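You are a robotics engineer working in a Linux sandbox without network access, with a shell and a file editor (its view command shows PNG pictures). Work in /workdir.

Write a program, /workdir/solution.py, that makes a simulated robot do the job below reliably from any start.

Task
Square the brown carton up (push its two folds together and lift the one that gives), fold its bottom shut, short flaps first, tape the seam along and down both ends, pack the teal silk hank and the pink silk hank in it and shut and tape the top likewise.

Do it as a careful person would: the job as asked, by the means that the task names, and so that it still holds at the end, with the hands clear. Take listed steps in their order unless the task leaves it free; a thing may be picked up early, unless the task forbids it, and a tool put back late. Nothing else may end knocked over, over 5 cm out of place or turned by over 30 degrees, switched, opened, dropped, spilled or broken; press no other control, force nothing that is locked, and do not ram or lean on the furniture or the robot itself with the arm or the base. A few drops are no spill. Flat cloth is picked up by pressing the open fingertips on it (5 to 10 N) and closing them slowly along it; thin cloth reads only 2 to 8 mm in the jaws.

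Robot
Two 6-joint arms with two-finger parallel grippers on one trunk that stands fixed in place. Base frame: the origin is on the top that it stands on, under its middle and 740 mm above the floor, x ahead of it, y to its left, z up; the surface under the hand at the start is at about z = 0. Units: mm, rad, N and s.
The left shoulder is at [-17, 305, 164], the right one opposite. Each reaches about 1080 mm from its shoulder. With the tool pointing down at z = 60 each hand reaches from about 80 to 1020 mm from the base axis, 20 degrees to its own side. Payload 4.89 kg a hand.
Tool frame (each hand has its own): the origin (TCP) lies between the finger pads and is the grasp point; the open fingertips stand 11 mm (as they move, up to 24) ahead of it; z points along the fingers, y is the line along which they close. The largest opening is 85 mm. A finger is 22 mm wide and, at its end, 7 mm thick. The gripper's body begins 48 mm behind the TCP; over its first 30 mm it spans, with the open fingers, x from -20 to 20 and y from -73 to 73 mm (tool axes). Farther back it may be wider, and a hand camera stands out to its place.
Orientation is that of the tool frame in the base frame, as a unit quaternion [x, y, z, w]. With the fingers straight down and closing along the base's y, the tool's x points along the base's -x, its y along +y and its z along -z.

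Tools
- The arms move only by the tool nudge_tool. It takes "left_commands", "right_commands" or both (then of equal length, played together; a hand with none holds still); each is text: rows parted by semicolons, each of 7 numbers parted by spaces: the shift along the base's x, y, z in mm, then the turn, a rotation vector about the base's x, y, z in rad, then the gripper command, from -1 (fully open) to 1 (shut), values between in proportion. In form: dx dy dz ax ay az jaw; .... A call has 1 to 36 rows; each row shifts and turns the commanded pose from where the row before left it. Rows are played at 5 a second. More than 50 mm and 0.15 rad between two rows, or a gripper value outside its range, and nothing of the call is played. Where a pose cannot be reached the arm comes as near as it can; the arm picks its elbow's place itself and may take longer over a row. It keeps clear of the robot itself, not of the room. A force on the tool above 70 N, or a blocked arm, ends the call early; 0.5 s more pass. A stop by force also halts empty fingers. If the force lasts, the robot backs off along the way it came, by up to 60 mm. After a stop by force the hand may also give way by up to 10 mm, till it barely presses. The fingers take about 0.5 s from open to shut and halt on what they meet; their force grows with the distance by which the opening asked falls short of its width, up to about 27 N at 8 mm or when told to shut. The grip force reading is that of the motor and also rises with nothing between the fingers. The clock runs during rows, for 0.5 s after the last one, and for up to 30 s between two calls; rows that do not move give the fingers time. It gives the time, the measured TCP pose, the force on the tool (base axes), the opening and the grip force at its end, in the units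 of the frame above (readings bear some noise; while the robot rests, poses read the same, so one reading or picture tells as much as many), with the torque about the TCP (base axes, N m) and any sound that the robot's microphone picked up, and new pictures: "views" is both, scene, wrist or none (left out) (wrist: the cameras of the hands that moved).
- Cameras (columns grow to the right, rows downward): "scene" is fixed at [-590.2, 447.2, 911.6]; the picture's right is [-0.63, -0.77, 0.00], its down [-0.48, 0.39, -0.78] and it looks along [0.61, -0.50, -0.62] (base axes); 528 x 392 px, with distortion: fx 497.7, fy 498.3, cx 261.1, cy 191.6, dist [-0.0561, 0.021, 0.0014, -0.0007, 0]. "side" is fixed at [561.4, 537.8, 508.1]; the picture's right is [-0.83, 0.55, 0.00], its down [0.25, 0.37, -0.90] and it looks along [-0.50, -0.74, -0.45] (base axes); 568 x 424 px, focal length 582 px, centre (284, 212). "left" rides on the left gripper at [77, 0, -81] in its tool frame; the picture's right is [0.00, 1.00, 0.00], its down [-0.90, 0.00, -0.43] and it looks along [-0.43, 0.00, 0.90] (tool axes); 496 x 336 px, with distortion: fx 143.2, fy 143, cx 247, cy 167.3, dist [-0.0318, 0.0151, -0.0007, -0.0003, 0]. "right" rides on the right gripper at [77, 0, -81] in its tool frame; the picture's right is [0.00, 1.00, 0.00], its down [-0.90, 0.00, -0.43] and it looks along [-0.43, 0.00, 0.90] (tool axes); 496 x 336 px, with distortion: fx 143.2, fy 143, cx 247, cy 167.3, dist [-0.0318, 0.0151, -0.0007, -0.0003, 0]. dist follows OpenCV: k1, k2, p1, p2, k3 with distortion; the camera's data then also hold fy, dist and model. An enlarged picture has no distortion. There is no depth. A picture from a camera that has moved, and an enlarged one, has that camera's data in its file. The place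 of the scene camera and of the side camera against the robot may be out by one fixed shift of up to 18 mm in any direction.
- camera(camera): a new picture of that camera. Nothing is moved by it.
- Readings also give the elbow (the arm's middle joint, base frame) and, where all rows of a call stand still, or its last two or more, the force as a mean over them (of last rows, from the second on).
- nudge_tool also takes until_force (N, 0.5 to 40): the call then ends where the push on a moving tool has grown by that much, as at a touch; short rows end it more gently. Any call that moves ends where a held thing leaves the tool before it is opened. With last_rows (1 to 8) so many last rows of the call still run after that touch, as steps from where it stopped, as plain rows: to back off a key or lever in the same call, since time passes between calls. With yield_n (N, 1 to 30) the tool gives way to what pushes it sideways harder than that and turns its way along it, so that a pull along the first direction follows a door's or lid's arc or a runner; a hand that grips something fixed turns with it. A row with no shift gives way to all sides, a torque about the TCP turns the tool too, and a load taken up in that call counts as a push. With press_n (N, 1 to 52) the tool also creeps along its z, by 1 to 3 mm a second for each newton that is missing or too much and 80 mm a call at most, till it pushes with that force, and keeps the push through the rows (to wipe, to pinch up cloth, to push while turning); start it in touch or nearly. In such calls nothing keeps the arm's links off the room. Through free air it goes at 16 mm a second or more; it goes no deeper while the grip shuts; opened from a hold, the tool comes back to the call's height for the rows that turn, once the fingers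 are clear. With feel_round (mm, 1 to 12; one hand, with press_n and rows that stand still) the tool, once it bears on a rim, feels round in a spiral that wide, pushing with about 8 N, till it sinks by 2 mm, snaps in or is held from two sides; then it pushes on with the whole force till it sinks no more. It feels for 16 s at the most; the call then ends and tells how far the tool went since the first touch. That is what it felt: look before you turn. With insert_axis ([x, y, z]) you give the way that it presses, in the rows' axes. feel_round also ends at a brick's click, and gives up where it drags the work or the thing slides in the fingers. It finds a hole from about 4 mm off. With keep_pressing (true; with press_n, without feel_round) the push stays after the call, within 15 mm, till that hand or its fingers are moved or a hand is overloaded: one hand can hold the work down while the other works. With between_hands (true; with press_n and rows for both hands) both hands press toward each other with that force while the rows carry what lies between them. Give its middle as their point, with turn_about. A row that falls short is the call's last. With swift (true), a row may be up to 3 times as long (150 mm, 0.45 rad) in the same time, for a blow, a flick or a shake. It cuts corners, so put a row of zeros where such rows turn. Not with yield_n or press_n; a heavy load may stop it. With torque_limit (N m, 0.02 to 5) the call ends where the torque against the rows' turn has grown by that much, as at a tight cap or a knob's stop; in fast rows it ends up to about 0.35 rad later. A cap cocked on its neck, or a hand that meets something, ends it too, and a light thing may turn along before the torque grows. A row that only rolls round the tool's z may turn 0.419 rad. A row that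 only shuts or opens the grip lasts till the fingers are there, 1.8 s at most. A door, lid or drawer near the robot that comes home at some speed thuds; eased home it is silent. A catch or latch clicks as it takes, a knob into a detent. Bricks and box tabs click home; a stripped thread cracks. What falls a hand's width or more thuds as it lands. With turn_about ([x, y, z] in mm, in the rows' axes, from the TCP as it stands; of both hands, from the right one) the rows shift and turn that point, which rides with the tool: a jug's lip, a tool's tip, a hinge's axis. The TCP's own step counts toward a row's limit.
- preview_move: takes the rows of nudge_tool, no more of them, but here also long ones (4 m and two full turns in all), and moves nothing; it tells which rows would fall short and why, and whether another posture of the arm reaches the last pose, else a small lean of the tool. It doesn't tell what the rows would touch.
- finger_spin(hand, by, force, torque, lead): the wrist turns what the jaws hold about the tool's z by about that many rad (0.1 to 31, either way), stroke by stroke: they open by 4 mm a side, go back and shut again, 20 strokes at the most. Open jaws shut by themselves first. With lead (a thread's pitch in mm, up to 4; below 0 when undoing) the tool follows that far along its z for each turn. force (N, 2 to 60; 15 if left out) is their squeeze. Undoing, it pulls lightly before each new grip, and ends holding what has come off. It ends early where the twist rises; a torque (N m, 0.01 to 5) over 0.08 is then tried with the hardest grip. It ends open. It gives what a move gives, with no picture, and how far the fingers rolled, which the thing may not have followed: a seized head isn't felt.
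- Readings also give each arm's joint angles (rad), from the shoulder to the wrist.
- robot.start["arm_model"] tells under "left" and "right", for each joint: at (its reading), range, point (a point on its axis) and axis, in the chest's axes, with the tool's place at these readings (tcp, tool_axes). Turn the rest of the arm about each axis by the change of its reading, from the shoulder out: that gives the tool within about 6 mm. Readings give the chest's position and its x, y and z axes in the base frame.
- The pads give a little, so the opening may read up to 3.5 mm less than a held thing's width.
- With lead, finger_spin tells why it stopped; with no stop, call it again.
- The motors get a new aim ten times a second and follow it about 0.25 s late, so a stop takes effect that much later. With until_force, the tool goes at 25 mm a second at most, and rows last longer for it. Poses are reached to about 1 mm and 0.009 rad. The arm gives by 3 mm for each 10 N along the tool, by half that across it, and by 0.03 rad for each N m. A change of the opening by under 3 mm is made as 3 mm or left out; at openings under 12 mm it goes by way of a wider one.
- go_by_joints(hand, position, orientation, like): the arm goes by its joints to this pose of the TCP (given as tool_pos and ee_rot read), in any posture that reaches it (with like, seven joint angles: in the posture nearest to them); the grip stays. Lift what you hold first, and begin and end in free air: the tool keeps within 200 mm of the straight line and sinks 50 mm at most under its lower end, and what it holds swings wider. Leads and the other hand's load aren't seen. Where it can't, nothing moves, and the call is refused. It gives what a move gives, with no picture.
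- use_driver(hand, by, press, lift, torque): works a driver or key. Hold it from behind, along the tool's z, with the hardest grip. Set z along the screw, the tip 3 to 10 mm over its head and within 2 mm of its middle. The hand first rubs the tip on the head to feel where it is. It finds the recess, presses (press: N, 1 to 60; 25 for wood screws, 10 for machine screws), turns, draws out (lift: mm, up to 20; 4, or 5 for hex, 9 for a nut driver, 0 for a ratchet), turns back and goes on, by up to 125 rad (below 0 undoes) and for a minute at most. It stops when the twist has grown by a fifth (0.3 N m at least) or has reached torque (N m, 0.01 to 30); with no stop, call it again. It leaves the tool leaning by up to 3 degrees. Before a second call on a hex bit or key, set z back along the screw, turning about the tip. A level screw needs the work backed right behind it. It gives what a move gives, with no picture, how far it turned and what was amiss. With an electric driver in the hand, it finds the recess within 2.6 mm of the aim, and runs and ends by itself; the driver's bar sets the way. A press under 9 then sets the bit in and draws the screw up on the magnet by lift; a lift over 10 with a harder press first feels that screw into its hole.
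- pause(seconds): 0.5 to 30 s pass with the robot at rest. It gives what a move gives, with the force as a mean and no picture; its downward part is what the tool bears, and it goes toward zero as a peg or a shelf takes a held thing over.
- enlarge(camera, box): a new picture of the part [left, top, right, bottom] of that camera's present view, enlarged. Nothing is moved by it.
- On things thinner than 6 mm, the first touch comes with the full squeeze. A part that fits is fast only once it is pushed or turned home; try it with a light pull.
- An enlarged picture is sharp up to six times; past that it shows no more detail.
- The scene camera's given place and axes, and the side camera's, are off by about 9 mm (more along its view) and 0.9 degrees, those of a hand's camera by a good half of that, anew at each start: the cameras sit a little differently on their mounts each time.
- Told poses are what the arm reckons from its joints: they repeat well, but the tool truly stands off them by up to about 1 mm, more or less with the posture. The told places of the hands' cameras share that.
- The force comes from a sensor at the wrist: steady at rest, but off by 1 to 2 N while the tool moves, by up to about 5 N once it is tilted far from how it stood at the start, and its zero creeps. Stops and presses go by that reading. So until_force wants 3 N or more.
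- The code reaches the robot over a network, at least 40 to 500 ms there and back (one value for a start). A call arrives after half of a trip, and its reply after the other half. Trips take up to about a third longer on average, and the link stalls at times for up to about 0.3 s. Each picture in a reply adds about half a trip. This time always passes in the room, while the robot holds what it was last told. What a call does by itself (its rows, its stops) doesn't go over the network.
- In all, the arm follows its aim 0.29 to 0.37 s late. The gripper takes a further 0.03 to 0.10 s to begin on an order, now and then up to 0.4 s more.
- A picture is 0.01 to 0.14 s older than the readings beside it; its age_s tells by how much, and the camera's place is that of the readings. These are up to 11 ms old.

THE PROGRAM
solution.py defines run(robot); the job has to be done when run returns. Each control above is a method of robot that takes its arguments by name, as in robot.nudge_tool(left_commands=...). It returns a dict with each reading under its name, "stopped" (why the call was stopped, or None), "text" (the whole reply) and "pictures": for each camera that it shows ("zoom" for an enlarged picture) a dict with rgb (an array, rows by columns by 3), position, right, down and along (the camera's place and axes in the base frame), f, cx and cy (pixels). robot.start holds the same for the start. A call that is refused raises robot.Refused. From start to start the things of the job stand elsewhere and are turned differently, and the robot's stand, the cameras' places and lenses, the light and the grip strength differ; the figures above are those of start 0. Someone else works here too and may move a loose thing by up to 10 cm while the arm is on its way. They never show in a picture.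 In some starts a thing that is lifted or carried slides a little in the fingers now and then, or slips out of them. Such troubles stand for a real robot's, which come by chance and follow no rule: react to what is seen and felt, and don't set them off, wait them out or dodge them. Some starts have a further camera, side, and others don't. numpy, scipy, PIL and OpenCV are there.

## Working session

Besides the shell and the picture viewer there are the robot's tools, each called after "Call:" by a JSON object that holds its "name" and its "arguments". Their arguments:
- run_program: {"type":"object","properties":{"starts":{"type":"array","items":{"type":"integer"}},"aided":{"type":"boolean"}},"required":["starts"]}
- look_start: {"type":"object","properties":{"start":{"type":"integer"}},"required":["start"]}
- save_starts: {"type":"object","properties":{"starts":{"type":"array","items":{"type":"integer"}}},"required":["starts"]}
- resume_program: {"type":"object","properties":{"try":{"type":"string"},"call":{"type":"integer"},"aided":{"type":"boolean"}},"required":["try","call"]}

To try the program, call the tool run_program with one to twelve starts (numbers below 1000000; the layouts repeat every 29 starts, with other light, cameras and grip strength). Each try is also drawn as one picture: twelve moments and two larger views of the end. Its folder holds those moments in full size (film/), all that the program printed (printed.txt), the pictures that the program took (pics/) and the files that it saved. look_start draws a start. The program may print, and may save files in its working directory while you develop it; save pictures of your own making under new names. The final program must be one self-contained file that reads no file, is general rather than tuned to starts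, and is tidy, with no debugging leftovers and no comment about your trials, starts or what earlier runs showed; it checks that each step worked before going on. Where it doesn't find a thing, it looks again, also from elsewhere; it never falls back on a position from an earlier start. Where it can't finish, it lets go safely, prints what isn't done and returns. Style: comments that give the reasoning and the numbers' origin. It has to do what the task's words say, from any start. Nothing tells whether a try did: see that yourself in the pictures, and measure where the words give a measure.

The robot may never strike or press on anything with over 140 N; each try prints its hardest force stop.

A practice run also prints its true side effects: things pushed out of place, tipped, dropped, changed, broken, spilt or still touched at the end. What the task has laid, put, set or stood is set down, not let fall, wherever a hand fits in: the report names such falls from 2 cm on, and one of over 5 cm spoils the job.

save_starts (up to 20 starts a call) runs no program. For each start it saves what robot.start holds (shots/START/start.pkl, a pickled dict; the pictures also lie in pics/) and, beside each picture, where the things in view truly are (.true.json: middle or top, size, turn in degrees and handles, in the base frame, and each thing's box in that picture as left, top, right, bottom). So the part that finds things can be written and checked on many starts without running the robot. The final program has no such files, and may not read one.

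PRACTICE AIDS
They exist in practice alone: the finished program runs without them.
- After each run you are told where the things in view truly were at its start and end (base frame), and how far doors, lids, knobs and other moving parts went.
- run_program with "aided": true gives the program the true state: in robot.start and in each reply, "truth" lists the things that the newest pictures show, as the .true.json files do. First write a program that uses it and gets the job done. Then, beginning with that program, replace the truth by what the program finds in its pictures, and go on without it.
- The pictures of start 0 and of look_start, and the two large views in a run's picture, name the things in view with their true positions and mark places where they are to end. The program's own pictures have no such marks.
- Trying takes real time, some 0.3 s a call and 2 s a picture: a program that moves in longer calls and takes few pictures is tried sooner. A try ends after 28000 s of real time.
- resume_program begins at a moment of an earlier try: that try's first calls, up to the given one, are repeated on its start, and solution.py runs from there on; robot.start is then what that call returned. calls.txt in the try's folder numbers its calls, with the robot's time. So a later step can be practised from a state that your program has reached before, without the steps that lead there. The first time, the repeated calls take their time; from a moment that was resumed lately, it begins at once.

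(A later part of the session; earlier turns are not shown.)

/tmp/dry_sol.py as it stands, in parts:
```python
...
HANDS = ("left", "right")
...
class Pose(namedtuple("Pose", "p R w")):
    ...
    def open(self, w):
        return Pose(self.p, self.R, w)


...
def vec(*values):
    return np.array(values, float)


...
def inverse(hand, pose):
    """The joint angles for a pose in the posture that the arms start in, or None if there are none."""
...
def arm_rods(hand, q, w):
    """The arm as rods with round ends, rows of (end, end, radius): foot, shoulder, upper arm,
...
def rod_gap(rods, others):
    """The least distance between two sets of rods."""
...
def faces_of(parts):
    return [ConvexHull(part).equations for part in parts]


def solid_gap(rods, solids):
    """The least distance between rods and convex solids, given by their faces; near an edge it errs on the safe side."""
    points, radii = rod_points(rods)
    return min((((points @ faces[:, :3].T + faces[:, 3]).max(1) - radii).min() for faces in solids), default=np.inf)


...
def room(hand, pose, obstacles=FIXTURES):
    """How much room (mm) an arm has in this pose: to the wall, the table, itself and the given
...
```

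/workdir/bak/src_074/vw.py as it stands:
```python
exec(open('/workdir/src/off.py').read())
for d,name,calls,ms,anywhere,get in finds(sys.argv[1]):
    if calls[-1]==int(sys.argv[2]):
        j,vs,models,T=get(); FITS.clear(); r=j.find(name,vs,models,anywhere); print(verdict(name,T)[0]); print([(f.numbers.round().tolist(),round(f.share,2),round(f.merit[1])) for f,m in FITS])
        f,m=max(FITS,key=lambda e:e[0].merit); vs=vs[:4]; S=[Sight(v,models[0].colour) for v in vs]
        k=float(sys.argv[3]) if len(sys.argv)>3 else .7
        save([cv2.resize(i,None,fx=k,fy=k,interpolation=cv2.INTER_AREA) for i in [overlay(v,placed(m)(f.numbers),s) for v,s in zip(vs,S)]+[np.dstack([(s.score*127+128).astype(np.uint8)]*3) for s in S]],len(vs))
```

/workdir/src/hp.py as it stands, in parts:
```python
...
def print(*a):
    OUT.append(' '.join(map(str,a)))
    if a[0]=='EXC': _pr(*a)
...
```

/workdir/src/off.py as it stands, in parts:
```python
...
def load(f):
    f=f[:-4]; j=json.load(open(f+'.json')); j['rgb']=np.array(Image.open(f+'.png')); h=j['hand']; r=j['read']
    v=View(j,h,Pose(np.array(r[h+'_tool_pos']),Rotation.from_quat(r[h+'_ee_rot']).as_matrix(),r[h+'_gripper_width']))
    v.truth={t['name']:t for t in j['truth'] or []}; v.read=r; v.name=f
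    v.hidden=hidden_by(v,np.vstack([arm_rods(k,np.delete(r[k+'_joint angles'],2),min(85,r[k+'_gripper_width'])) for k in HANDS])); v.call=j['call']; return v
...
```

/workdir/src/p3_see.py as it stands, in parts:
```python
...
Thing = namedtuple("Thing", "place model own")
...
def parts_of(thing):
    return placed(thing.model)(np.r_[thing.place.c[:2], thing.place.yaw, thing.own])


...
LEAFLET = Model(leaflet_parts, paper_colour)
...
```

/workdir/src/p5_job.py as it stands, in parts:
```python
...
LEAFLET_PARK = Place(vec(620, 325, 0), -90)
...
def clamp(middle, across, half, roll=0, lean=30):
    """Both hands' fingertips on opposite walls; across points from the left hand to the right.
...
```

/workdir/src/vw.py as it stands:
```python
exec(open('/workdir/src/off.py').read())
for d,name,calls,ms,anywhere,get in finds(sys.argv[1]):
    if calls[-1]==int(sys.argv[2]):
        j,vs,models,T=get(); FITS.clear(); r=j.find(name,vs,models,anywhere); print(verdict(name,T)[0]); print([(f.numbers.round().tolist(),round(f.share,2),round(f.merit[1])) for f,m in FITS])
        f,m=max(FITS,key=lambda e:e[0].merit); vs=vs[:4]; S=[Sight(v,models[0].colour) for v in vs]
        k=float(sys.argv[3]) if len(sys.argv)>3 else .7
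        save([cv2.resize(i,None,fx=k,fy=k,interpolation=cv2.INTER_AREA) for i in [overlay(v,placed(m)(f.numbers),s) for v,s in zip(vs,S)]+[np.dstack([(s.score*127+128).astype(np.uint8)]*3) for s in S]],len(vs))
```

Call:
{"name": "run_program", "arguments": {"starts": [110,233,209,212,213,215,232,236,206,224], "aided": true}}

```text
start 110: the program ran to its end; ended at 821 s after 374 calls; force stops 0; side effects: none; picture: runs/079_start110/film.png
truly, at the start (base frame, mm): brown carton middle [105.0, -209.0, 2.0], turned -91.0 degrees; teal silk hank middle [192.0, 159.0, 27.0], turned 33.0 degrees; brown carton inside top [66.0, -208.0, 79.0], turned -91.0 degrees; pink silk hank middle [238.0, 86.0, 27.0], turned 33.0 degrees; carton leaflet middle [459.0, -255.0, 133.0], turned -84.0 degrees; red tape gun middle [200.0, -591.0, 29.0], turned -3.0 degrees; brown carton left top flap middle [186.0, -175.0, 8.0], turned to 0.0 degrees (shut 90.0, open 0.0); brown carton right top flap middle [181.0, -395.0, 4.0], turned to -0.0 degrees (shut 90.0, open 0.0); brown carton front top flap middle [189.0, -211.0, 2.0], turned to 0.0 degrees (shut 90.0, open 0.0); order board middle [215.0, 122.0, 3.0], turned -57.0 degrees; brown carton back top flap middle [186.0, -360.0, 11.0], turned to 0.0 degrees (shut 90.0, open 0.0)
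truly, at the end (base frame, mm): brown carton middle [202.0, -208.0, 47.0], turned 180.0 degrees; teal silk hank middle [230.0, -131.0, 27.0], turned 91.0 degrees; brown carton inside top [202.0, -131.0, 8.0], turned 180.0 degrees; pink silk hank middle [170.0, -132.0, 28.0], turned 91.0 degrees; carton leaflet middle [464.0, -254.0, 133.0], turned -84.0 degrees; blue towel middle [288.0, 371.0, 18.0], its own corners [[219.0, 286.0, 11.0], [267.0, 335.0, 1.0], [326.0, 451.0, 1.0], [206.0, 354.0, 1.0]], 20% lying open; order board middle [215.0, 122.0, 3.0], turned -58.0 degrees; brown carton left top flap middle [274.0, -132.0, 89.0], turned to 90.0 degrees (shut 90.0, open 0.0)
truly, parts that move: brown carton left top flap turns from 90 (shut) to 0 (open) degrees: 0 at the start, 0 to 159 on the way, 90 at the end; brown carton right top flap turns from 90 (shut) to 0 (open) degrees: -0 at the start, -0 to 159 on the way, 90 at the end; brown carton front top flap turns from 90 (shut) to 0 (open) degrees: 0 at the start, -63.9 to 90.3 on the way, 90.3 at the end; brown carton back top flap turns from 90 (shut) to 0 (open) degrees: 0 at the start, -69.1 to 90.3 on the way, 90.3 at the end; brown carton back wall turns from 90 (shut) to 0 (open) degrees: 178 at the start, 45 to 178 on the way, 90.9 at the end; brown carton left wall turns from 90 (shut) to 0 (open) degrees: 2 at the start, 2 to 135 on the way, 89.1 at the end; brown carton left bottom flap turns from 90 (shut) to 0 (open) degrees: 0 at the start, 0 to 158.3 on the way, 89.7 at the end; brown carton front bottom flap turns from 90 (shut) to 0 (open) degrees: 0 at the start, 0 to 90.3 on the way, 90 at the end

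start 233: the program ran to its end; ended at 937 s after 379 calls; force stops 0; side effects: none; picture: runs/079_start233/film.png
truly, at the start (base frame, mm): brown carton middle [180.0, -176.0, 2.0], turned -76.0 degrees; teal silk hank middle [229.0, 68.0, 27.0], turned -160.0 degrees; brown carton inside top [142.0, -186.0, 79.0], turned -76.0 degrees; pink silk hank middle [200.0, 149.0, 27.0], turned -160.0 degrees; carton leaflet middle [468.0, -302.0, 133.0], turned -84.0 degrees; brown carton left top flap middle [249.0, -122.0, 8.0], turned to 0.0 degrees (shut 90.0, open 0.0); brown carton front top flap middle [261.0, -155.0, 2.0], turned to 0.0 degrees (shut 90.0, open 0.0); order board middle [214.0, 108.0, 3.0], turned 110.0 degrees
truly, at the end (base frame, mm): brown carton middle [203.0, -207.0, 47.0], turned -180.0 degrees; teal silk hank middle [232.0, -128.0, 27.0], turned -89.0 degrees; brown carton inside top [202.0, -130.0, 8.0], turned -180.0 degrees; pink silk hank middle [171.0, -128.0, 28.0], turned -89.0 degrees; carton leaflet middle [473.0, -304.0, 133.0], turned -84.0 degrees; blue towel middle [288.0, 371.0, 18.0], its own corners [[218.0, 286.0, 11.0], [267.0, 335.0, 1.0], [326.0, 451.0, 1.0], [206.0, 354.0, 1.0]], 20% lying open; brown carton left top flap middle [276.0, -130.0, 89.0], turned to 90.0 degrees (shut 90.0, open 0.0); order board middle [214.0, 108.0, 3.0], turned 110.0 degrees
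truly, parts that move: brown carton left top flap turns from 90 (shut) to 0 (open) degrees: 0 at the start, 0 to 160.5 on the way, 90 at the end; brown carton front top flap turns from 90 (shut) to 0 (open) degrees: 0 at the start, -69.6 to 90.3 on the way, 90.3 at the end; brown carton right top flap turns from 90 (shut) to 0 (open) degrees: -0 at the start, -0 to 159.7 on the way, 90 at the end; brown carton back top flap turns from 90 (shut) to 0 (open) degrees: 0 at the start, -68.5 to 90.3 on the way, 90.3 at the end; brown carton back wall turns from 90 (shut) to 0 (open) degrees: 178 at the start, 45.1 to 178 on the way, 90.4 at the end; brown carton back bottom flap turns from 90 (shut) to 0 (open) degrees: 0 at the start, 0 to 90.3 on the way, 90 at the end; brown carton left wall turns from 90 (shut) to 0 (open) degrees: 2 at the start, 2 to 134.9 on the way, 89.6 at the end; brown carton front bottom flap turns from 90 (shut) to 0 (open) degrees: 0 at the start, 0 to 90.3 on the way, 90 at the end

start 209: the program ran to its end; ended at 796 s after 362 calls; force stops 0; side effects: none; picture: runs/079_start209/film.png
truly, at the start (base frame, mm): brown carton middle [189.0, -203.0, 2.0], turned -58.0 degrees; teal silk hank middle [250.0, 120.0, 27.0], turned -85.0 degrees; brown carton inside top [156.0, -224.0, 79.0], turned -58.0 degrees; pink silk hank middle [165.0, 112.0, 27.0], turned -85.0 degrees; carton leaflet middle [497.0, -226.0, 133.0], turned -76.0 degrees; brown carton right top flap middle [356.0, -317.0, 4.0], turned to -0.0 degrees (shut 90.0, open 0.0); brown carton back top flap middle [340.0, -285.0, 11.0], turned to 0.0 degrees (shut 90.0, open 0.0); brown carton right wall middle [288.0, -359.0, 4.0], turned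 to 2.0 degrees (shut 90.0, open 0.0); brown carton back wall middle [269.0, -329.0, 11.0], turned to 178.0 degrees (shut 90.0, open 0.0); brown carton left top flap middle [238.0, -130.0, 8.0], turned to 0.0 degrees (shut 90.0, open 0.0); red tape gun middle [223.0, -589.0, 29.0], turned -1.0 degrees; brown carton front top flap middle [260.0, -158.0, 2.0], turned to 0.0 degrees (shut 90.0, open 0.0); brown carton back bottom flap middle [198.0, -374.0, 11.0], turned to 0.0 degrees (shut 90.0, open 0.0); order board middle [207.0, 116.0, 3.0], turned -175.0 degrees; brown carton left wall middle [171.0, -173.0, 8.0], turned to 2.0 degrees (shut 90.0, open 0.0)
truly, at the end (base frame, mm): brown carton middle [202.0, -197.0, 47.0], turned 180.0 degrees; teal silk hank middle [230.0, -121.0, 27.0], turned -90.0 degrees; brown carton inside top [202.0, -121.0, 8.0], turned 180.0 degrees; pink silk hank middle [171.0, -117.0, 28.0], turned -90.0 degrees; carton leaflet middle [501.0, -230.0, 133.0], turned -77.0 degrees; blue towel middle [288.0, 371.0, 19.0], its own corners [[221.0, 285.0, 10.0], [267.0, 335.0, 1.0], [326.0, 451.0, 1.0], [205.0, 352.0, 1.0]], 20% lying open; order board middle [207.0, 116.0, 3.0], turned -175.0 degrees; brown carton left top flap middle [275.0, -121.0, 89.0], turned to 90.0 degrees (shut 90.0, open 0.0)
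truly, parts that move: brown carton right top flap turns from 90 (shut) to 0 (open) degrees: -0 at the start, -0 to 156.7 on the way, 90 at the end; brown carton back top flap turns from 90 (shut) to 0 (open) degrees: 0 at the start, -71 to 90.3 on the way, 90.3 at the end; brown carton right wall turns from 90 (shut) to 0 (open) degrees: 2 at the start, 2 to 134.8 on the way, 89.4 at the end; brown carton back wall turns from 90 (shut) to 0 (open) degrees: 178 at the start, 45.2 to 178 on the way, 90.6 at the end; brown carton left top flap turns from 90 (shut) to 0 (open) degrees: 0 at the start, 0 to 160.5 on the way, 90 at the end; brown carton front top flap turns from 90 (shut) to 0 (open) degrees: 0 at the start, -67.7 to 90.3 on the way, 90.3 at the end; brown carton back bottom flap turns from 90 (shut) to 0 (open) degrees: 0 at the start, 0 to 90.4 on the way, 90 at the end; brown carton left wall turns from 90 (shut) to 0 (open) degrees: 2 at the start, 2 to 134.8 on the way, 89.4 at the end

start 212: the program ran to its end; ended at 874 s after 377 calls; force stops 0; side effects: none; picture: runs/079_start212/film.png
truly, at the start (base frame, mm): teal silk hank middle [118.0, 52.0, 27.0], turned 88.0 degrees; brown carton inside top [82.0, -200.0, 79.0], turned -107.0 degrees; pink silk hank middle [204.0, 50.0, 27.0], turned 88.0 degrees; carton leaflet middle [468.0, -204.0, 133.0], turned -85.0 degrees; red tape gun middle [254.0, -590.0, 29.0], turned 18.0 degrees; order board middle [161.0, 51.0, 3.0], turned -2.0 degrees; brown carton left top flap middle [206.0, -202.0, 8.0], turned to 0.0 degrees (shut 90.0, open 0.0); brown carton front top flap middle [200.0, -237.0, 2.0], turned to 0.0 degrees (shut 90.0, open 0.0)
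truly, at the end (base frame, mm): brown carton middle [211.0, -230.0, 47.0], turned 179.0 degrees; teal silk hank middle [241.0, -153.0, 27.0], turned 90.0 degrees; brown carton inside top [212.0, -153.0, 8.0], turned 179.0 degrees; pink silk hank middle [181.0, -153.0, 28.0], turned 90.0 degrees; carton leaflet middle [473.0, -202.0, 133.0], turned -86.0 degrees; blue towel middle [288.0, 371.0, 18.0], its own corners [[218.0, 286.0, 11.0], [267.0, 335.0, 1.0], [325.0, 451.0, 1.0], [206.0, 353.0, 1.0]], 20% lying open; brown carton left top flap middle [285.0, -155.0, 89.0], turned to 90.0 degrees (shut 90.0, open 0.0); brown carton left wall middle [323.0, -155.0, 47.0], turned to 89.0 degrees (shut 90.0, open 0.0); brown carton front top flap middle [212.0, -192.0, 93.0], turned to 90.3 degrees (shut 90.0, open 0.0)
truly, parts that move: brown carton left top flap turns from 90 (shut) to 0 (open) degrees: 0 at the start, 0 to 157.5 on the way, 90 at the end; brown carton front top flap turns from 90 (shut) to 0 (open) degrees: 0 at the start, -64.1 to 90.3 on the way, 90.3 at the end; brown carton back top flap turns from 90 (shut) to 0 (open) degrees: 0 at the start, -69.5 to 90.3 on the way, 90.3 at the end; brown carton back wall turns from 90 (shut) to 0 (open) degrees: 178 at the start, 45 to 178 on the way, 91 at the end; brown carton left wall turns from 90 (shut) to 0 (open) degrees: 2 at the start, 2 to 135 on the way, 89 at the end; brown carton left bottom flap turns from 90 (shut) to 0 (open) degrees: 0 at the start, 0 to 160.9 on the way, 89.7 at the end; brown carton front bottom flap turns from 90 (shut) to 0 (open) degrees: 0 at the start, 0 to 90.3 on the way, 90 at the end; brown carton back bottom flap turns from 90 (shut) to 0 (open) degrees: 0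 at the start, 0 to 90.3 on the way, 90 at the end

start 213: the program ran to its end; ended at 746 s after 363 calls; force stops 0; side effects: none; picture: runs/079_start213/film.png
truly, at the start (base frame, mm): brown carton middle [118.0, -169.0, 2.0], turned -109.0 degrees; teal silk hank middle [200.0, 147.0, 27.0], turned -96.0 degrees; brown carton inside top [80.0, -156.0, 79.0], turned -109.0 degrees; pink silk hank middle [115.0, 156.0, 27.0], turned -96.0 degrees; carton leaflet middle [493.0, -213.0, 133.0], turned -84.0 degrees
truly, at the end (base frame, mm): brown carton middle [203.0, -179.0, 47.0], turned -179.0 degrees; teal silk hank middle [233.0, -101.0, 28.0], turned 91.0 degrees; brown carton inside top [202.0, -102.0, 8.0], turned -179.0 degrees; pink silk hank middle [172.0, -100.0, 27.0], turned 91.0 degrees; carton leaflet middle [499.0, -215.0, 133.0], turned -85.0 degrees; blue towel middle [289.0, 371.0, 18.0], its own corners [[219.0, 286.0, 11.0], [267.0, 335.0, 1.0], [327.0, 451.0, 1.0], [207.0, 353.0, 1.0]], 20% lying open
truly, parts that move: brown carton back top flap turns from 90 (shut) to 0 (open) degrees: 0 at the start, -67 to 90.3 on the way, 90.3 at the end; brown carton front top flap turns from 90 (shut) to 0 (open) degrees: 0 at the start, -69.9 to 90.3 on the way, 90.3 at the end; brown carton left top flap turns from 90 (shut) to 0 (open) degrees: 0 at the start, 0 to 160.3 on the way, 90 at the end; brown carton back wall turns from 90 (shut) to 0 (open) degrees: 178 at the start, 45 to 178 on the way, 90.6 at the end; brown carton left wall turns from 90 (shut) to 0 (open) degrees: 2 at the start, 2 to 135 on the way, 89.4 at the end; brown carton left bottom flap turns from 90 (shut) to 0 (open) degrees: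 0 at the start, 0 to 162 on the way, 89.7 at the end; brown carton front bottom flap turns from 90 (shut) to 0 (open) degrees: 0 at the start, 0 to 90.3 on the way, 90 at the end; brown carton back bottom flap turns from 90 (shut) to 0 (open) degrees: 0 at the start, 0 to 90.3 on the way, 90 at the end

start 215: the program ran to its end; ended at 772 s after 374 calls; force stops 0; side effects: none; picture: runs/079_start215/film.png
truly, at the start (base frame, mm): teal silk hank middle [181.0, 130.0, 27.0], turned 92.0 degrees; brown carton inside top [88.0, -192.0, 79.0], turned -110.0 degrees; pink silk hank middle [267.0, 133.0, 27.0], turned 92.0 degrees; carton leaflet middle [482.0, -243.0, 133.0], turned -80.0 degrees; red tape gun middle [252.0, -590.0, 29.0], turned 13.0 degrees; order board middle [224.0, 132.0, 3.0], turned 2.0 degrees; brown carton left top flap middle [212.0, -199.0, 8.0], turned to 0.0 degrees (shut 90.0, open 0.0); brown carton front top flap middle [204.0, -233.0, 2.0], turned to 0.0 degrees (shut 90.0, open 0.0); brown carton back top flap middle [154.0, -375.0, 11.0], turned to 0.0 degrees (shut 90.0, open 0.0); brown carton left wall middle [137.0, -172.0, 8.0], turned to 2.0 degrees (shut 90.0, open 0.0)
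truly, at the end (base frame, mm): brown carton middle [202.0, -197.0, 47.0], turned -180.0 degrees; teal silk hank middle [232.0, -119.0, 28.0], turned -89.0 degrees; brown carton inside top [202.0, -120.0, 8.0], turned -180.0 degrees; pink silk hank middle [171.0, -117.0, 28.0], turned 90.0 degrees; carton leaflet middle [485.0, -239.0, 133.0], turned -81.0 degrees; blue towel middle [288.0, 371.0, 18.0], its own corners [[220.0, 285.0, 11.0], [267.0, 335.0, 1.0], [326.0, 450.0, 1.0], [206.0, 354.0, 1.0]], 20% lying open; order board middle [224.0, 132.0, 3.0], turned 2.0 degrees
truly, parts that move: brown carton left top flap turns from 90 (shut) to 0 (open) degrees: 0 at the start, 0 to 158.5 on the way, 90 at the end; brown carton front top flap turns from 90 (shut) to 0 (open) degrees: 0 at the start, -71.2 to 90.3 on the way, 90.3 at the end; brown carton back top flap turns from 90 (shut) to 0 (open) degrees: 0 at the start, -66.5 to 90.3 on the way, 90.3 at the end; brown carton left wall turns from 90 (shut) to 0 (open) degrees: 2 at the start, 2 to 134.8 on the way, 89.5 at the end; brown carton back wall turns from 90 (shut) to 0 (open) degrees: 178 at the start, 45.2 to 178 on the way, 90.5 at the end; brown carton left bottom flap turns from 90 (shut) to 0 (open) degrees: 0 at the start, 0 to 164.9 on the way, 89.7 at the end; brown carton front bottom flap turns from 90 (shut) to 0 (open) degrees: 0 at the start, 0 to 90.3 on the way, 90 at the end; brown carton back bottom flap turns from 90 (shut) to 0 (open) degrees: 0 at the start, 0 to 90.3 on the way, 90 at the end

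start 232: the program ran to its end; ended at 777 s after 363 calls; force stops 0; side effects: none; picture: runs/079_start232/film.png
truly, at the start (base frame, mm): brown carton middle [122.0, -185.0, 2.0], turned -100.0 degrees; teal silk hank middle [256.0, 104.0, 27.0], turned -133.0 degrees; brown carton inside top [83.0, -178.0, 79.0], turned -100.0 degrees; pink silk hank middle [193.0, 163.0, 27.0], turned -133.0 degrees; carton leaflet middle [482.0, -266.0, 133.0], turned -82.0 degrees; red tape gun middle [254.0, -604.0, 29.0], turned 2.0 degrees; brown carton back top flap middle [177.0, -348.0, 11.0], turned to 0.0 degrees (shut 90.0, open 0.0); brown carton right top flap middle [167.0, -382.0, 4.0], turned to -0.0 degrees (shut 90.0, open 0.0); brown carton front top flap middle [204.0, -200.0, 2.0], turned to 0.0 degrees (shut 90.0, open 0.0); brown carton left top flap middle [207.0, -165.0, 8.0], turned to 0.0 degrees (shut 90.0, open 0.0)
truly, at the end (base frame, mm): brown carton middle [201.0, -197.0, 47.0], turned 180.0 degrees; teal silk hank middle [230.0, -121.0, 27.0], turned -90.0 degrees; brown carton inside top [201.0, -120.0, 8.0], turned 180.0 degrees; pink silk hank middle [170.0, -119.0, 28.0], turned -90.0 degrees; carton leaflet middle [487.0, -266.0, 133.0], turned -83.0 degrees; blue towel middle [288.0, 371.0, 19.0], its own corners [[218.0, 286.0, 12.0], [267.0, 335.0, 1.0], [327.0, 451.0, 1.0], [206.0, 352.0, 1.0]], 20% lying open; order board middle [224.0, 134.0, 3.0], turned 137.0 degrees
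truly, parts that move: brown carton back top flap turns from 90 (shut) to 0 (open) degrees: 0 at the start, -67.4 to 90.3 on the way, 90.3 at the end; brown carton right top flap turns from 90 (shut) to 0 (open) degrees: -0 at the start, -0 to 159.3 on the way, 90 at the end; brown carton front top flap turns from 90 (shut) to 0 (open) degrees: 0 at the start, -70.2 to 90.3 on the way, 90.3 at the end; brown carton left top flap turns from 90 (shut) to 0 (open) degrees: 0 at the start, 0 to 159.5 on the way, 90 at the end; brown carton back wall turns from 90 (shut) to 0 (open) degrees: 178 at the start, 45.1 to 178 on the way, 90.5 at the end; brown carton left wall turns from 90 (shut) to 0 (open) degrees: 2 at the start, 2 to 134.9 on the way, 89.5 at the end; brown carton left bottom flap turns from 90 (shut) to 0 (open) degrees: 0 at the start, 0 to 163.3 on the way, 89.7 at the end; brown carton front bottom flap turns from 90 (shut) to 0 (open) degrees: 0 at the start, 0 to 90.3 on the way, 90 at the end

start 236: the program ran to its end; ended at 829 s after 378 calls; force stops 0; side effects: none; picture: runs/079_start236/film.png
truly, at the start (base frame, mm): brown carton middle [168.0, -131.0, 2.0], turned -111.0 degrees; teal silk hank middle [232.0, 165.0, 27.0], turned -63.0 degrees; brown carton inside top [131.0, -117.0, 79.0], turned -111.0 degrees; pink silk hank middle [156.0, 126.0, 27.0], turned -63.0 degrees; carton leaflet middle [503.0, -190.0, 133.0], turned -106.0 degrees; blue towel middle [290.0, 366.0, 26.0], its own corners [[234.0, 280.0, 9.0], [267.0, 335.0, 1.0], [325.0, 450.0, 1.0], [230.0, 330.0, 14.0]], 16% lying open
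truly, at the end (base frame, mm): brown carton middle [243.0, -199.0, 47.0], turned -180.0 degrees; teal silk hank middle [274.0, -120.0, 28.0], turned 90.0 degrees; brown carton inside top [243.0, -122.0, 8.0], turned -180.0 degrees; pink silk hank middle [213.0, -122.0, 27.0], turned 90.0 degrees; carton leaflet middle [505.0, -192.0, 133.0], turned -106.0 degrees; blue towel middle [289.0, 371.0, 18.0], its own corners [[222.0, 284.0, 10.0], [267.0, 335.0, 1.0], [326.0, 451.0, 1.0], [207.0, 355.0, 1.0]], 19% lying open; brown carton left top flap middle [316.0, -122.0, 89.0], turned to 90.0 degrees (shut 90.0, open 0.0); order board middle [194.0, 145.0, 3.0], turned -153.0 degrees; brown carton front top flap middle [243.0, -161.0, 93.0], turned to 90.3 degrees (shut 90.0, open 0.0); brown carton left wall middle [354.0, -122.0, 47.0], turned to 89.6 degrees (shut 90.0, open 0.0)
truly, parts that move: brown carton back top flap turns from 90 (shut) to 0 (open) degrees: 0 at the start, -68.9 to 90.3 on the way, 90.3 at the end; brown carton front top flap turns from 90 (shut) to 0 (open) degrees: 0 at the start, -64.2 to 90.3 on the way, 90.3 at the end; brown carton left top flap turns from 90 (shut) to 0 (open) degrees: 0 at the start, 0 to 160.1 on the way, 90 at the end; brown carton back wall turns from 90 (shut) to 0 (open) degrees: 178 at the start, 45.1 to 178 on the way, 90.4 at the end; brown carton left wall turns from 90 (shut) to 0 (open) degrees: 2 at the start, 2 to 134.9 on the way, 89.6 at the end; brown carton back bottom flap turns from 90 (shut) to 0 (open) degrees: 0 at the start, 0 to 90.3 on the way, 90 at the end; brown carton front bottom flap turns from 90 (shut) to 0 (open) degrees: 0 at the start, 0 to 90.3 on the way, 90 at the end; brown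 carton left bottom flap turns from 90 (shut) to 0 (open) degrees: 0 at the start, 0 to 155.6 on the way, 89.7 at the end

start 206: the program ran to its end; ended at 832 s after 377 calls; force stops 0; side effects: none; picture: runs/079_start206/film.png
truly, at the start (base frame, mm): brown carton middle [95.0, -197.0, 2.0], turned -67.0 degrees; teal silk hank middle [112.0, 214.0, 27.0], turned 3.0 degrees; brown carton inside top [59.0, -213.0, 79.0], turned -67.0 degrees; pink silk hank middle [117.0, 128.0, 27.0], turned 3.0 degrees; carton leaflet middle [474.0, -265.0, 133.0], turned -91.0 degrees; red tape gun middle [159.0, -586.0, 29.0], turned 3.0 degrees
truly, at the end (base frame, mm): brown carton middle [204.0, -177.0, 47.0], turned -180.0 degrees; teal silk hank middle [233.0, -97.0, 27.0], turned -88.0 degrees; brown carton inside top [203.0, -100.0, 8.0], turned -180.0 degrees; pink silk hank middle [173.0, -101.0, 27.0], turned 91.0 degrees; carton leaflet middle [480.0, -267.0, 133.0], turned -92.0 degrees; blue towel middle [289.0, 371.0, 18.0], its own corners [[219.0, 285.0, 11.0], [267.0, 335.0, 1.0], [326.0, 451.0, 1.0], [206.0, 353.0, 1.0]], 19% lying open
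truly, parts that move: brown carton right top flap turns from 90 (shut) to 0 (open) degrees: -0 at the start, -0 to 163.4 on the way, 90 at the end; brown carton back top flap turns from 90 (shut) to 0 (open) degrees: 0 at the start, -63.3 to 90.3 on the way, 90.3 at the end; brown carton back wall turns from 90 (shut) to 0 (open) degrees: 178 at the start, 45.1 to 178 on the way, 90.6 at the end; brown carton back bottom flap turns from 90 (shut) to 0 (open) degrees: 0 at the start, 0 to 90.3 on the way, 90 at the end; brown carton front top flap turns from 90 (shut) to 0 (open) degrees: 0 at the start, -69.2 to 90.3 on the way, 90.3 at the end; brown carton left top flap turns from 90 (shut) to 0 (open) degrees: 0 at the start, 0 to 156.7 on the way, 90 at the end; brown carton left wall turns from 90 (shut) to 0 (open) degrees: 2 at the start, 2 to 134.9 on the way, 89.4 at the end; brown carton left bottom flap turns from 90 (shut) to 0 (open) degrees: 0 at the start, 0 to 162.7 on the way, 89.7 at the end

start 224: the program ran to its end; ended at 810 s after 363 calls; force stops 0; side effects: none; picture: runs/079_start224/film.png
truly, at the start (base frame, mm): brown carton middle [189.0, -143.0, 2.0], turned -83.0 degrees; teal silk hank middle [179.0, 101.0, 27.0], turned 107.0 degrees; brown carton inside top [149.0, -147.0, 79.0], turned -83.0 degrees; pink silk hank middle [262.0, 126.0, 27.0], turned 107.0 degrees; carton leaflet middle [463.0, -268.0, 133.0], turned -80.0 degrees; brown carton back top flap middle [289.0, -282.0, 11.0], turned to 0.0 degrees (shut 90.0, open 0.0); blue towel middle [290.0, 366.0, 26.0], its own corners [[234.0, 280.0, 9.0], [267.0, 335.0, 1.0], [325.0, 450.0, 1.0], [230.0, 330.0, 14.0]], 16% lying open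; order board middle [221.0, 114.0, 3.0], turned 17.0 degrees
truly, at the end (base frame, mm): brown carton middle [205.0, -219.0, 47.0], turned 180.0 degrees; teal silk hank middle [232.0, -143.0, 27.0], turned 89.0 degrees; brown carton inside top [205.0, -142.0, 8.0], turned 180.0 degrees; pink silk hank middle [176.0, -141.0, 27.0], turned 91.0 degrees; carton leaflet middle [464.0, -268.0, 133.0], turned -81.0 degrees; blue towel middle [288.0, 371.0, 18.0], its own corners [[218.0, 286.0, 12.0], [267.0, 335.0, 1.0], [326.0, 451.0, 1.0], [203.0, 356.0, 1.0]], 20% lying open; brown carton left top flap middle [278.0, -142.0, 89.0], turned to 90.0 degrees (shut 90.0, open 0.0); order board middle [221.0, 114.0, 3.0], turned 17.0 degrees; brown carton left wall middle [316.0, -142.0, 47.0], turned to 89.3 degrees (shut 90.0, open 0.0)
truly, parts that move: brown carton back top flap turns from 90 (shut) to 0 (open) degrees: 0 at the start, -68.1 to 90.3 on the way, 90.3 at the end; brown carton back wall turns from 90 (shut) to 0 (open) degrees: 178 at the start, 45.1 to 178 on the way, 90.7 at the end; brown carton back bottom flap turns from 90 (shut) to 0 (open) degrees: 0 at the start, 0 to 90.3 on the way, 90 at the end; brown carton front top flap turns from 90 (shut) to 0 (open) degrees: 0 at the start, -70.2 to 90.3 on the way, 90.3 at the end; brown carton left top flap turns from 90 (shut) to 0 (open) degrees: 0 at the start, 0 to 161.1 on the way, 90 at the end; brown carton left wall turns from 90 (shut) to 0 (open) degrees: 2 at the start, 2 to 134.9 on the way, 89.3 at the end; brown carton front bottom flap turns from 90 (shut) to 0 (open) degrees: 0 at the start, 0 to 90.4 on the way, 90 at the end; brown carton left bottom flap turns from 90 (shut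) to 0 (open) degrees: 0 at the start, 0 to 154.8 on the way, 89.7 at the end
```

```bash
cd /workdir/src; W=150 ./show
```

```text
== runs/079_start110
0#1 1#19 2#36 3#109 4#129 5#174 6#221 7#266 8#290 9#321 10#339 11#357
END 374 821s 
== runs/079_start206
0#1 1#19 2#36 3#111 4#131 5#176 6#223 7#269 8#293 9#324 10#342 11#360
END 377 832s 
== runs/079_start209
0#1 1#19 2#36 3#111 4#131 5#175 6#209 7#254 8#278 9#310 10#328 11#345
END 362 796s 
== runs/079_start212
0#1 1#19
  look#23  LEAFLET [469, -200, -85] err[0.8, 4.1, -0.3] s0.95/0.90 d0.6  2#36 3#111 4#131 5#176 6#223 7#269 8#293
  grip#307 [-200.2   32.2    0.2   43. ]
  grip#311 [-200.1   31.4    1.    42.7] 9#324 10#342 11#360
END 377 873s 
== runs/079_start213
0#1 1#19 2#36 3#110 4#131
  grip#160 [-197.    32.6    1.5   47.8]
  grip#164 [-196.6   32.     2.    47.7] 5#177 6#211 7#256 8#280
  grip#294 [-197.9   32.5   -0.8   43.8]
  grip#298 [-197.5   32.2   -1.1   43.9] 9#311 10#329 11#345
END 363 746s 
== runs/079_start215
0#1 1#19 2#36 3#110 4#130
  grip#158 [-203.3   32.2    2.3   44.2]
  grip#162 [-202.5   31.8    1.9   44. ] 5#175 6#209 7#254 8#278
  grip#292 [-203.2   32.2    1.8   43.9]
  grip#296 [-202.9   32.     1.4   44. ] 9#309 10#340 11#357
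END 374 772s 
== runs/079_start224
0#1 1#19 2#36 3#110 4#130
  grip#158 [-197.8   31.     0.    41.9]
  grip#162 [-198.4   31.4    0.5   41.4] 5#175 6#210 7#256 8#280
  grip#294 [-198.5   31.5    0.7   41.1] 9#311 10#329 11#346
END 363 810s 
== runs/079_start232
0#1 1#19 2#36 3#111 4#131 5#176 6#210 7#255 8#279 9#310 10#328 11#346
END 363 777s 
== runs/079_start233
0#1 1#19 2#36 3#110 4#130
  grip#158 [-200.    31.8    1.2   43. ]
  grip#162 [-199.8   31.5    1.6   42.6] 5#175 6#209
  TROUBLE#221 Trouble('the fingers met something on their way to the teal hank') [('pack', 1694), ('lay_hank', 1716)] 7#271 8#295 9#326 10#344 11#362
END 379 937s 
== runs/079_start236
0#1 1#19 2#36 3#111 4#132 5#177
    >>#197 ttempt:1835/turn_over:1558/tip_over:1579  ['the left forearm leant on something, up to 13 N']
    >>#198 ttempt:1835/turn_over:1558/tip_over:1580  ['the left forearm leant on something, up to 12 N'] 6#225 7#270 8#294 9#325 10#343 11#361
END 378 829s 
10:43:29
```

```bash
cd /workdir/src; sed -n '/^5:/,/^6:/p' ../runs/079_start236/log.txt | cut -c1-150 | sed 's/[a-z]*:1835\///' | head -32; sed -n '/^6:/,/TROUBLE/p' ../runs/079_start233/log.txt | cut -c1-200 | tail -7; grep -l leant ../runs/0[4-7]*/log.txt; grep -h leant ../runs/0[4-7]*/log.txt | cut -c1-170; grep -E '^19[5-9]' ../runs/079_start236/calls.txt | cut -c1-150
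```

```text
5:turn_over#177
#178 393.8 turn_over:1556/tip_over:1574 l[-0.2  1.4  0.4] w69 r[ 0.4 -0.4  0.1] w72 
#179 395.6 turn_over:1556/tip_over:1574 l[-0.2  1.1  0.4] w69 r[ 0.6 -0.9  0.7] w72 
  near#181  BOTTOM.shut [460, 11, 2, 86, 77, 78, 82, 90] err[0.5, -0.3, 0.0] s0.93/0.88 d0.6 
#182 397.7 turn_over:1556/tip_over:1575 l[-0.6  1.6  0.7] w69 r[ 0.8 -1.1  0.6] w72 
#183 400.4 turn_over:1556/tip_over:1576 l[ 0.2 12.4  0.3] w70 r[ -0.1 -12.5   2.3] w72 
#184 405.8 turn_over:1556/tip_over:1579 l[ 2.6 10.7  0.2] w70 r[ -2.7 -11.4   0.1] w68 
#185 407.2 turn_over:1556/tip_over:1580 l[ 2.6  0.  -0.1] w69 r[-2.6  0.3  0.7] w70 row 4 (right hand): LEFTed 
#186 408.4 turn_over:1556/tip_over:1580 l[ 2.2 -0.5 -0.5] w69 r[-2.1 -0.5  0. ] w70 
#187 409.6 turn_over:1556/tip_over:1581 l[ 2.6 -0.3 -0.3] w69 r[-2.3  0.1  0.2] w70 
#188 413.8 turn_over:1551 l[0.7 1.  0. ] w85 r[-1.1 -0.1  0.1] w84 
  look#190  ON_END [462, 6, 0] err[1.2, 0.9, 0.0] s0.99/0.83 d0.3 
#191 419.1 turn_over:1558/tip_over:1574 l[-0.2  1.3  0.2] w72 r[ 0.5 -0.2  0.6] w70 
#192 420.9 turn_over:1558/tip_over:1574 l[-0.8  1.9  0.2] w72 r[ 0.2 -0.5  0.7] w70 
  near#194  ON_END [463, 6, -2] err[2.5, 1.3, -1.7] s0.99/0.62 d0.6 
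#195 423.0 turn_over:1558/tip_over:1575 l[-0.3  0.9  0.9] w72 r[0.8 0.2 0.9] w70 
#196 425.7 turn_over:1558/tip_over:1576 l[-1.5 11.2  0.4] w70 r[  1.  -10.1   0.6] w71 
#197 431.1 turn_over:1558/tip_over:1579 l[ 2.7 10.5  0.8] w70 r[ -0.6 -10.5   4.9] w71  the left forearm leant on something, up to 13 N
#198 432.8 turn_over:1558/tip_over:1580 l[ 3.  -0.8  0.2] w70 r[-1.7  0.1  0.6] w70  the left forearm leant on something, up to 12 N
#199 434.0 turn_over:1558/tip_over:1581 l[ 3.  -0.8 -0.2] w70 r[-2.4  0.   0.3] w70 
#200 438.6 turn_over:1551 l[0.4 0.5 0. ] w85 r[-1.3  0.5  0.1] w85 
  look#202  UPRIGHT [462, 7, 0, 91, 1, 0, 0, 1] err[1.2, 0.8, -0.3] s0.99/0.97 d0.4 
#203 443.8 35/turn_over:1560/spread_long_flaps:1539 l[0.1 0.6 1.1] w30 r[-0.1 -0.2  0.6] w30 
#204 445.0 35/turn_over:1560/spread_long_flaps:1539 l[-0.1  0.2  0.1] w30 r[-0.4 -0.4  0.6] w30 
  near#206  UPRIGHT [461, 5, 0, 90, 2, 2, 0, 0] err[0.7, -0.9, -0.1] s1.00/0.87 d0.4 
#207 447.4 35/turn_over:1560/spread_long_flaps:1541 l[0.3 0.8 1. ] w30 r[-0.4 -0.1  0.6] w30 
#208 452.0 35/turn_over:1560/spread_long_flaps:1542 l[ 0.3 -0.2  4.3] w30 r[-1.3  2.1  6.1] w30 
#209 454.0 35/turn_over:1560/spread_long_flaps:1544 l[0.1 0.7 0.7] w30 r[-0.4 -0.3  0.3] w30 
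#210 457.3 turn_over:1551 l[0.3 0.7 0. ] w85 r[-0.8  0.   0.6] w85 
  look#212  TOP.open [462, -10, 0, 90, -35, -32, 0, 1] err[1.3, 0.8, -0.2] s0.96/0.94 d0.3 btf=-34 Ftf=-31
#213 461.9 turn_over:1553/centre_carton:1479 l[1.  0.4 0. ] w70 r[-0.6 -0.5  1. ] w71 
#214 463.4 turn_over:1553/centre_carton:1479 l[1.2 0.9 0.4] w70 r[-1.1 -0.1  0.6] w71 
#216 534.9 attempt:1835/pack:1689 l[-0.8  0.  -0.5] w85 r[-0.2  1.3  1. ] w85 
  look#217  pink hank [200, 147, 21, 30, 2, 3] err[-0.5, -1.8, 0.7] s0.81/0.62 d0.5 
#218 539.4 attempt:1835/pack:1694/lay_hank:1713 l[ 0.9 -0.9 -0.7] w74 r[-0.4  1.2  0.5] w85 
#219 541.8 attempt:1835/pack:1694/lay_hank:1713 l[ 1.3 -0.4 -0.5] w74 r[-0.3  1.2  0.6] w85 
  near#220  teal hank [230, 68, 20, 32, 3, 3] err[0.9, -0.1, -0.0] s0.80/0.60 d0.7 
#221 546.4 attempt:1835/pack:1694/lay_hank:1715 l[0.4 0.5 4.7] w72 row 15 (left hand): the force on the tool changed by as much as 
  TROUBLE#221 Trouble('the fingers met something on their way to the teal hank') [('pack', 1694), ('lay_hank', 1716)]
../runs/065_start2/log.txt
../runs/079_start236/log.txt
#404 885.1 seal:1512/pick_gun_up:1669 r[-0.4 -0.9 -5.2] w22  the right upper arm leant on something, up to 22 N
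#197 431.1 ttempt:1835/turn_over:1558/tip_over:1579 l[ 2.7 10.5  0.8] w70 r[ -0.6 -10.5   4.9] w71  the left forearm leant on something, up to 13 N
#198 432.8 ttempt:1835/turn_over:1558/tip_over:1580 l[ 3.  -0.8  0.2] w70 r[-1.7  0.1  0.6] w70  the left forearm leant on something, up to 12 N
195 423.0 s nudge_tool
196 425.7 s nudge_tool
197 431.1 s nudge_tool
198 432.8 s nudge_tool
199 434.0 s nudge_tool
```

```bash
cd /workdir/src; python3 - <<'E'
exec(open('/workdir/src/off.py').read())
N='foot sh up el fo w0 w1 w2 cam k f k f'.split()
for c in (vec(460,5,47.5),):
  for roll,lean in ((-52,30),(-45,30),(-52,36),(-45,36),(-45,40)):
    for h,p in zip(HANDS,clamp(c,-Y,75,roll,lean)):
        q=inverse(h,p); r=arm_rods(h,q,70); print(roll,lean,h,'room %.0f'%room(h,p),q,[(N[i],(r[i,:6].reshape(2,3)[r[i,[2,5]].argmin()]).round().tolist(),round(r[i,[2,5]].min()-r[i,6])) for i in (4,5,6)], round(rod_gap(r[5:],r[:3])),round(rod_gap(r[7:],r[4:5])))
E
grep -E "back_off|lay_hank" ../runs/079_start233/log.txt | cut -c1-130 | head -14; grep -h -B1 -A0 "lay_hank:1715" ../runs/079*/log.txt | grep '^#' | cut -c30-120; ls ../runs/079_start236/film; python3 -c "
import json;j=json.load(open('/workdir/runs/079_start236/v202_r_carton.json'));print([t for t in j['truth'] if 'towel' in t['name'] or 'hank' in t['name']])"
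```

```text
-52 30 left room 40 [ 0.27  0.71  2.58  4.27  1.26 -1.4 ] [('fo', [268.0, 356.0, 99.0], 57), ('w0', [272.0, 370.0, 99.0], 57), ('w1', [224.0, 236.0, 82.0], 40)] 87 42
-52 30 right room 40 [ 0.3   0.71  2.56  4.25  1.29 -1.38] [('fo', [273.0, -346.0, 98.0], 56), ('w0', [278.0, -361.0, 98.0], 56), ('w1', [225.0, -228.0, 82.0], 40)] 93 42
-45 30 left room 47 [ 0.25  0.59  2.59  4.04  1.23 -1.38] [('fo', [275.0, 358.0, 126.0], 84), ('w0', [278.0, 372.0, 126.0], 84), ('w1', [230.0, 238.0, 110.0], 68)] 110 47
-45 30 right room 48 [ 0.28  0.59  2.57  4.03  1.26 -1.36] [('fo', [280.0, -348.0, 125.0], 83), ('w0', [284.0, -363.0, 125.0], 83), ('w1', [232.0, -230.0, 110.0], 68)] 116 48
-52 36 left room 31 [ 0.18  0.76  2.59  4.32  1.09 -1.45] [('fo', [268.0, 376.0, 89.0], 47), ('w0', [270.0, 390.0, 89.0], 47), ('w1', [234.0, 253.0, 73.0], 31)] 83 38
-52 36 right room 30 [ 0.21  0.75  2.57  4.31  1.12 -1.42] [('fo', [273.0, -366.0, 89.0], 47), ('w0', [277.0, -381.0, 89.0], 47), ('w1', [236.0, -245.0, 72.0], 30)] 88 38
-45 36 left room 43 [ 0.17  0.64  2.59  4.09  1.07 -1.44] [('fo', [274.0, 377.0, 115.0], 73), ('w0', [276.0, 391.0, 115.0], 73), ('w1', [240.0, 254.0, 100.0], 58)] 105 43
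-45 36 right room 44 [ 0.2   0.64  2.57  4.08  1.09 -1.41] [('fo', [279.0, -368.0, 114.0], 72), ('w0', [282.0, -383.0, 114.0], 72), ('w1', [241.0, -246.0, 99.0], 57)] 109 44
-45 40 left room 41 [ 0.12  0.67  2.59  4.11  0.96 -1.47] [('fo', [274.0, 388.0, 107.0], 65), ('w0', [276.0, 403.0, 107.0], 65), ('w1', [246.0, 263.0, 92.0], 50)] 104 41
-45 40 right room 42 [ 0.15  0.67  2.57  4.11  0.98 -1.44] [('fo', [280.0, -380.0, 106.0], 64), ('w0', [282.0, -394.0, 106.0], 64), ('w1', [248.0, -256.0, 91.0], 49)] 108 42
#218 539.4 attempt:1835/pack:1694/lay_hank:1713 l[ 0.9 -0.9 -0.7] w74 r[-0.4  1.2  0.5] w85 
#219 541.8 attempt:1835/pack:1694/lay_hank:1713 l[ 1.3 -0.4 -0.5] w74 r[-0.3  1.2  0.6] w85 
#221 546.4 attempt:1835/pack:1694/lay_hank:1715 l[0.4 0.5 4.7] w72 row 15 (left hand): the force on the tool changed by as much as
  TROUBLE#221 Trouble('the fingers met something on their way to the teal hank') [('pack', 1694), ('lay_hank', 1716)]
#222 548.0 attempt:1835/back_off:1815 l[ 1.3 -0.2 -0.6] w72 
#223 549.7 attempt:1835/back_off:1815 r[ 0.6  1.1 -0.1] w85 
#235 573.8 attempt:1835/pack:1694/lay_hank:1713 l[ 1.2 -0.7 -0.8] w60 r[-0.1  0.6  0. ] w85 
#236 576.1 attempt:1835/pack:1694/lay_hank:1713 l[ 0.7  0.2 -0.5] w60 r[-0.6  1.6 -0.3] w85 
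#238 581.2 attempt:1835/pack:1694/lay_hank:1715 l[ 0.7 -0.8  0.2] w61 
#239 583.1 attempt:1835/pack:1694/lay_hank:1717 l[ 0.7 -0.5 -0.1] w48 
#240 587.8 attempt:1835/pack:1694/lay_hank:1721 l[ 0.1 -0.2 -1. ] w48 
#241 592.3 attempt:1835/pack:1694/lay_hank:1722 l[-1.5  1.8  6.5] w48 
#242 594.0 attempt:1835/pack:1694/lay_hank:1725 l[-0.2 -0.6  0.4] w55 
#243 597.4 attempt:1835/pack:1694/lay_hank:1726 l[ 0.7 -0.1 -1. ] w55 
1694/lay_hank:1715 l[-0.8 -1.3 -0.3] w71 
1694/lay_hank:1715 l[-0.3 -1.3  0. ] w71 
1694/lay_hank:1715 l[-0.1 -0.3  0.2] w72 
1694/lay_hank:1715 l[-0.6  0.8  1.4] w73 
1694/lay_hank:1715 l[-0.7  0.5  0.9] w73 
1694/lay_hank:1715 l[-0.7  0.1  1.1] w72 
1694/lay_hank:1715 l[-0.5 -0.4 -0.2] w71 
1694/lay_hank:1715 l[-0.2 -0.6 -0.4] w71 
1694/lay_hank:1715 l[-0.2  0.9  0.6] w72 
1694/lay_hank:1715 l[-0.2  0.7  1. ] w73 
1694/lay_hank:1715 l[0.5 0.1 0.5] w72 
1694/lay_hank:1715 l[ 0.7 -0.2 -0.4] w71 
1694/lay_hank:1715 l[0.  0.8 1.2] w73 
1694/lay_hank:1715 l[-0.2  1.1  0.7] w71 
1694/lay_hank:1715 l[ 0.4 -0.7 -0.6] w73 
1694/lay_hank:1715 l[ 0.2 -0.3 -0.8] w72 
1694/lay_hank:1715 l[0.4 0.5 4.7] w72 row 15 (left hand): the force on the tool changed by 
1694/lay_hank:1715 l[ 0.7 -0.8  0.2] w61 
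1694/lay_hank:1715 l[ 1.2 -0.7  0.1] w71 
1694/lay_hank:1715 l[-0.3  0.1  0.9] w72 
1694/lay_hank:1715 l[-0.5 -0.5  0.4] w73 
00_0s.png
01_43s.png
02_73s.png
03_115s.png
04_151s.png
05_194s.png
06_249s.png
07_309s.png
08_394s.png
09_551s.png
10_693s.png
11_829s.png
[{'name': 'teal silk hank', 'centre': [232.0, 164.0, 27.0], 'size': [130.0, 48.0, 42.0], 'yaw': -63.0, 'tilt': 0, 'foot_top_z': [6.0, 48.0]}, {'name': 'pink silk hank', 'centre': [156.0, 126.0, 27.0], 'size': [130.0, 48.0, 43.0], 'yaw': -63.0, 'tilt': 0, 'foot_top_z': [6.0, 49.0]}]
```

```bash
cd /workdir/src; python3 - <<'E'
exec(open('/workdir/src/off.py').read())
L=faces_of(parts_of(Thing(LEAFLET_PARK,LEAFLET,())))
for lean in (30,24,18):
 for x,roll in ((460,38),(477,38),(460,45),(477,42),(440,45)):
  o=[]
  for rise,gap in((40,40),(0,12),(0,-4)):
    ps=clamp(vec(x,5,114+rise),-Y,79+gap,roll,lean); o+=[(round(min(room(h,p) for h,p in zip(HANDS,ps))),round(solid_gap(arm_rods('left',inverse('left',ps[0]),70),L)))]
  ps=clamp(vec(460,5,47.5),-Y,75,roll-90,lean); r=arm_rods('left',inverse('left',ps[0]),70)
  print(lean,x,roll,o,'end',[round(r[i,[2,5]].min()-r[i,6]) for i in (4,5,6,7,8)],r[6,:6].round())
E
python3 vw.py '079*233*' 220 1.2; grep -A14 'TROUBLE#221' ../runs/079_start233/log.txt | grep look
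```

```text
30 460 38 [(72, 57), (72, 37), (72, 37)] end [57, 57, 40, 69, 56] [224. 236.  82. 288. 219. 182.]
30 477 38 [(72, 43), (72, 23), (72, 23)] end [57, 57, 40, 69, 56] [224. 236.  82. 288. 219. 182.]
30 460 45 [(72, 31), (72, 10), (72, 10)] end [84, 84, 68, 78, 61] [230. 238. 110. 306. 219. 202.]
30 477 42 [(68, 28), (68, 8), (68, 8)] end [72, 72, 56, 74, 59] [227. 237.  98. 298. 219. 193.]
30 440 45 [(72, 48), (72, 28), (72, 28)] end [84, 84, 68, 78, 61] [230. 238. 110. 306. 219. 202.]
24 460 38 [(73, 57), (73, 37), (73, 37)] end [65, 65, 49, 73, 65] [214. 219.  91. 278. 195. 190.]
24 477 38 [(71, 42), (71, 22), (71, 22)] end [65, 65, 49, 73, 65] [214. 219.  91. 278. 195. 190.]
24 460 45 [(66, 27), (66, 7), (66, 7)] end [93, 93, 78, 82, 71] [222. 221. 120. 297. 195. 211.]
24 477 42 [(58, 25), (58, 5), (58, 5)] end [82, 82, 66, 78, 68] [218. 220. 108. 288. 195. 202.]
24 440 45 [(73, 44), (73, 24), (73, 24)] end [93, 93, 78, 82, 71] [222. 221. 120. 297. 195. 211.]
18 460 38 [(75, 55), (74, 35), (74, 35)] end [73, 73, 57, 76, 73] [206. 201.  99. 269. 170. 196.]
18 477 38 [(64, 41), (64, 20), (64, 20)] end [73, 73, 57, 76, 73] [206. 201.  99. 269. 170. 196.]
18 460 45 [(57, 24), (57, 4), (57, 4)] end [103, 103, 88, 86, 81] [215. 203. 130. 289. 170. 219.]
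18 477 42 [(50, 23), (50, 3), (50, 3)] end [90, 90, 75, 82, 78] [211. 202. 117. 280. 170. 209.]
18 440 45 [(74, 41), (74, 21), (74, 21)] end [103, 103, 88, 86, 81] [215. 203. 130. 289. 170. 219.]
teal hank [230, 68, 20, 34, 3, 3] err[0.8, 0.0, -0.1] s0.78/0.54 d0.8 
[([230.0, 68.0, 20.0, 34.0, 3.0, 3.0], np.float64(0.78), 2126)]
  look#226  TOP.open [461, 9, 0, 91, -33, -36, 0, 1] err[-0.5, 1.0, -0.4] s0.98/0.94 d0.4 btf=-34 Ftf=-34
  look#230  teal hank [228, 98, 19, 30, 3, 3] err[-0.6, -0.3, 0.1] s0.81/0.59 d0.6 
  look#234  pink hank [199, 148, 20, 31, 2, 3] err[-0.6, -1.3, 0.2] s0.81/0.54 d0.6 
```

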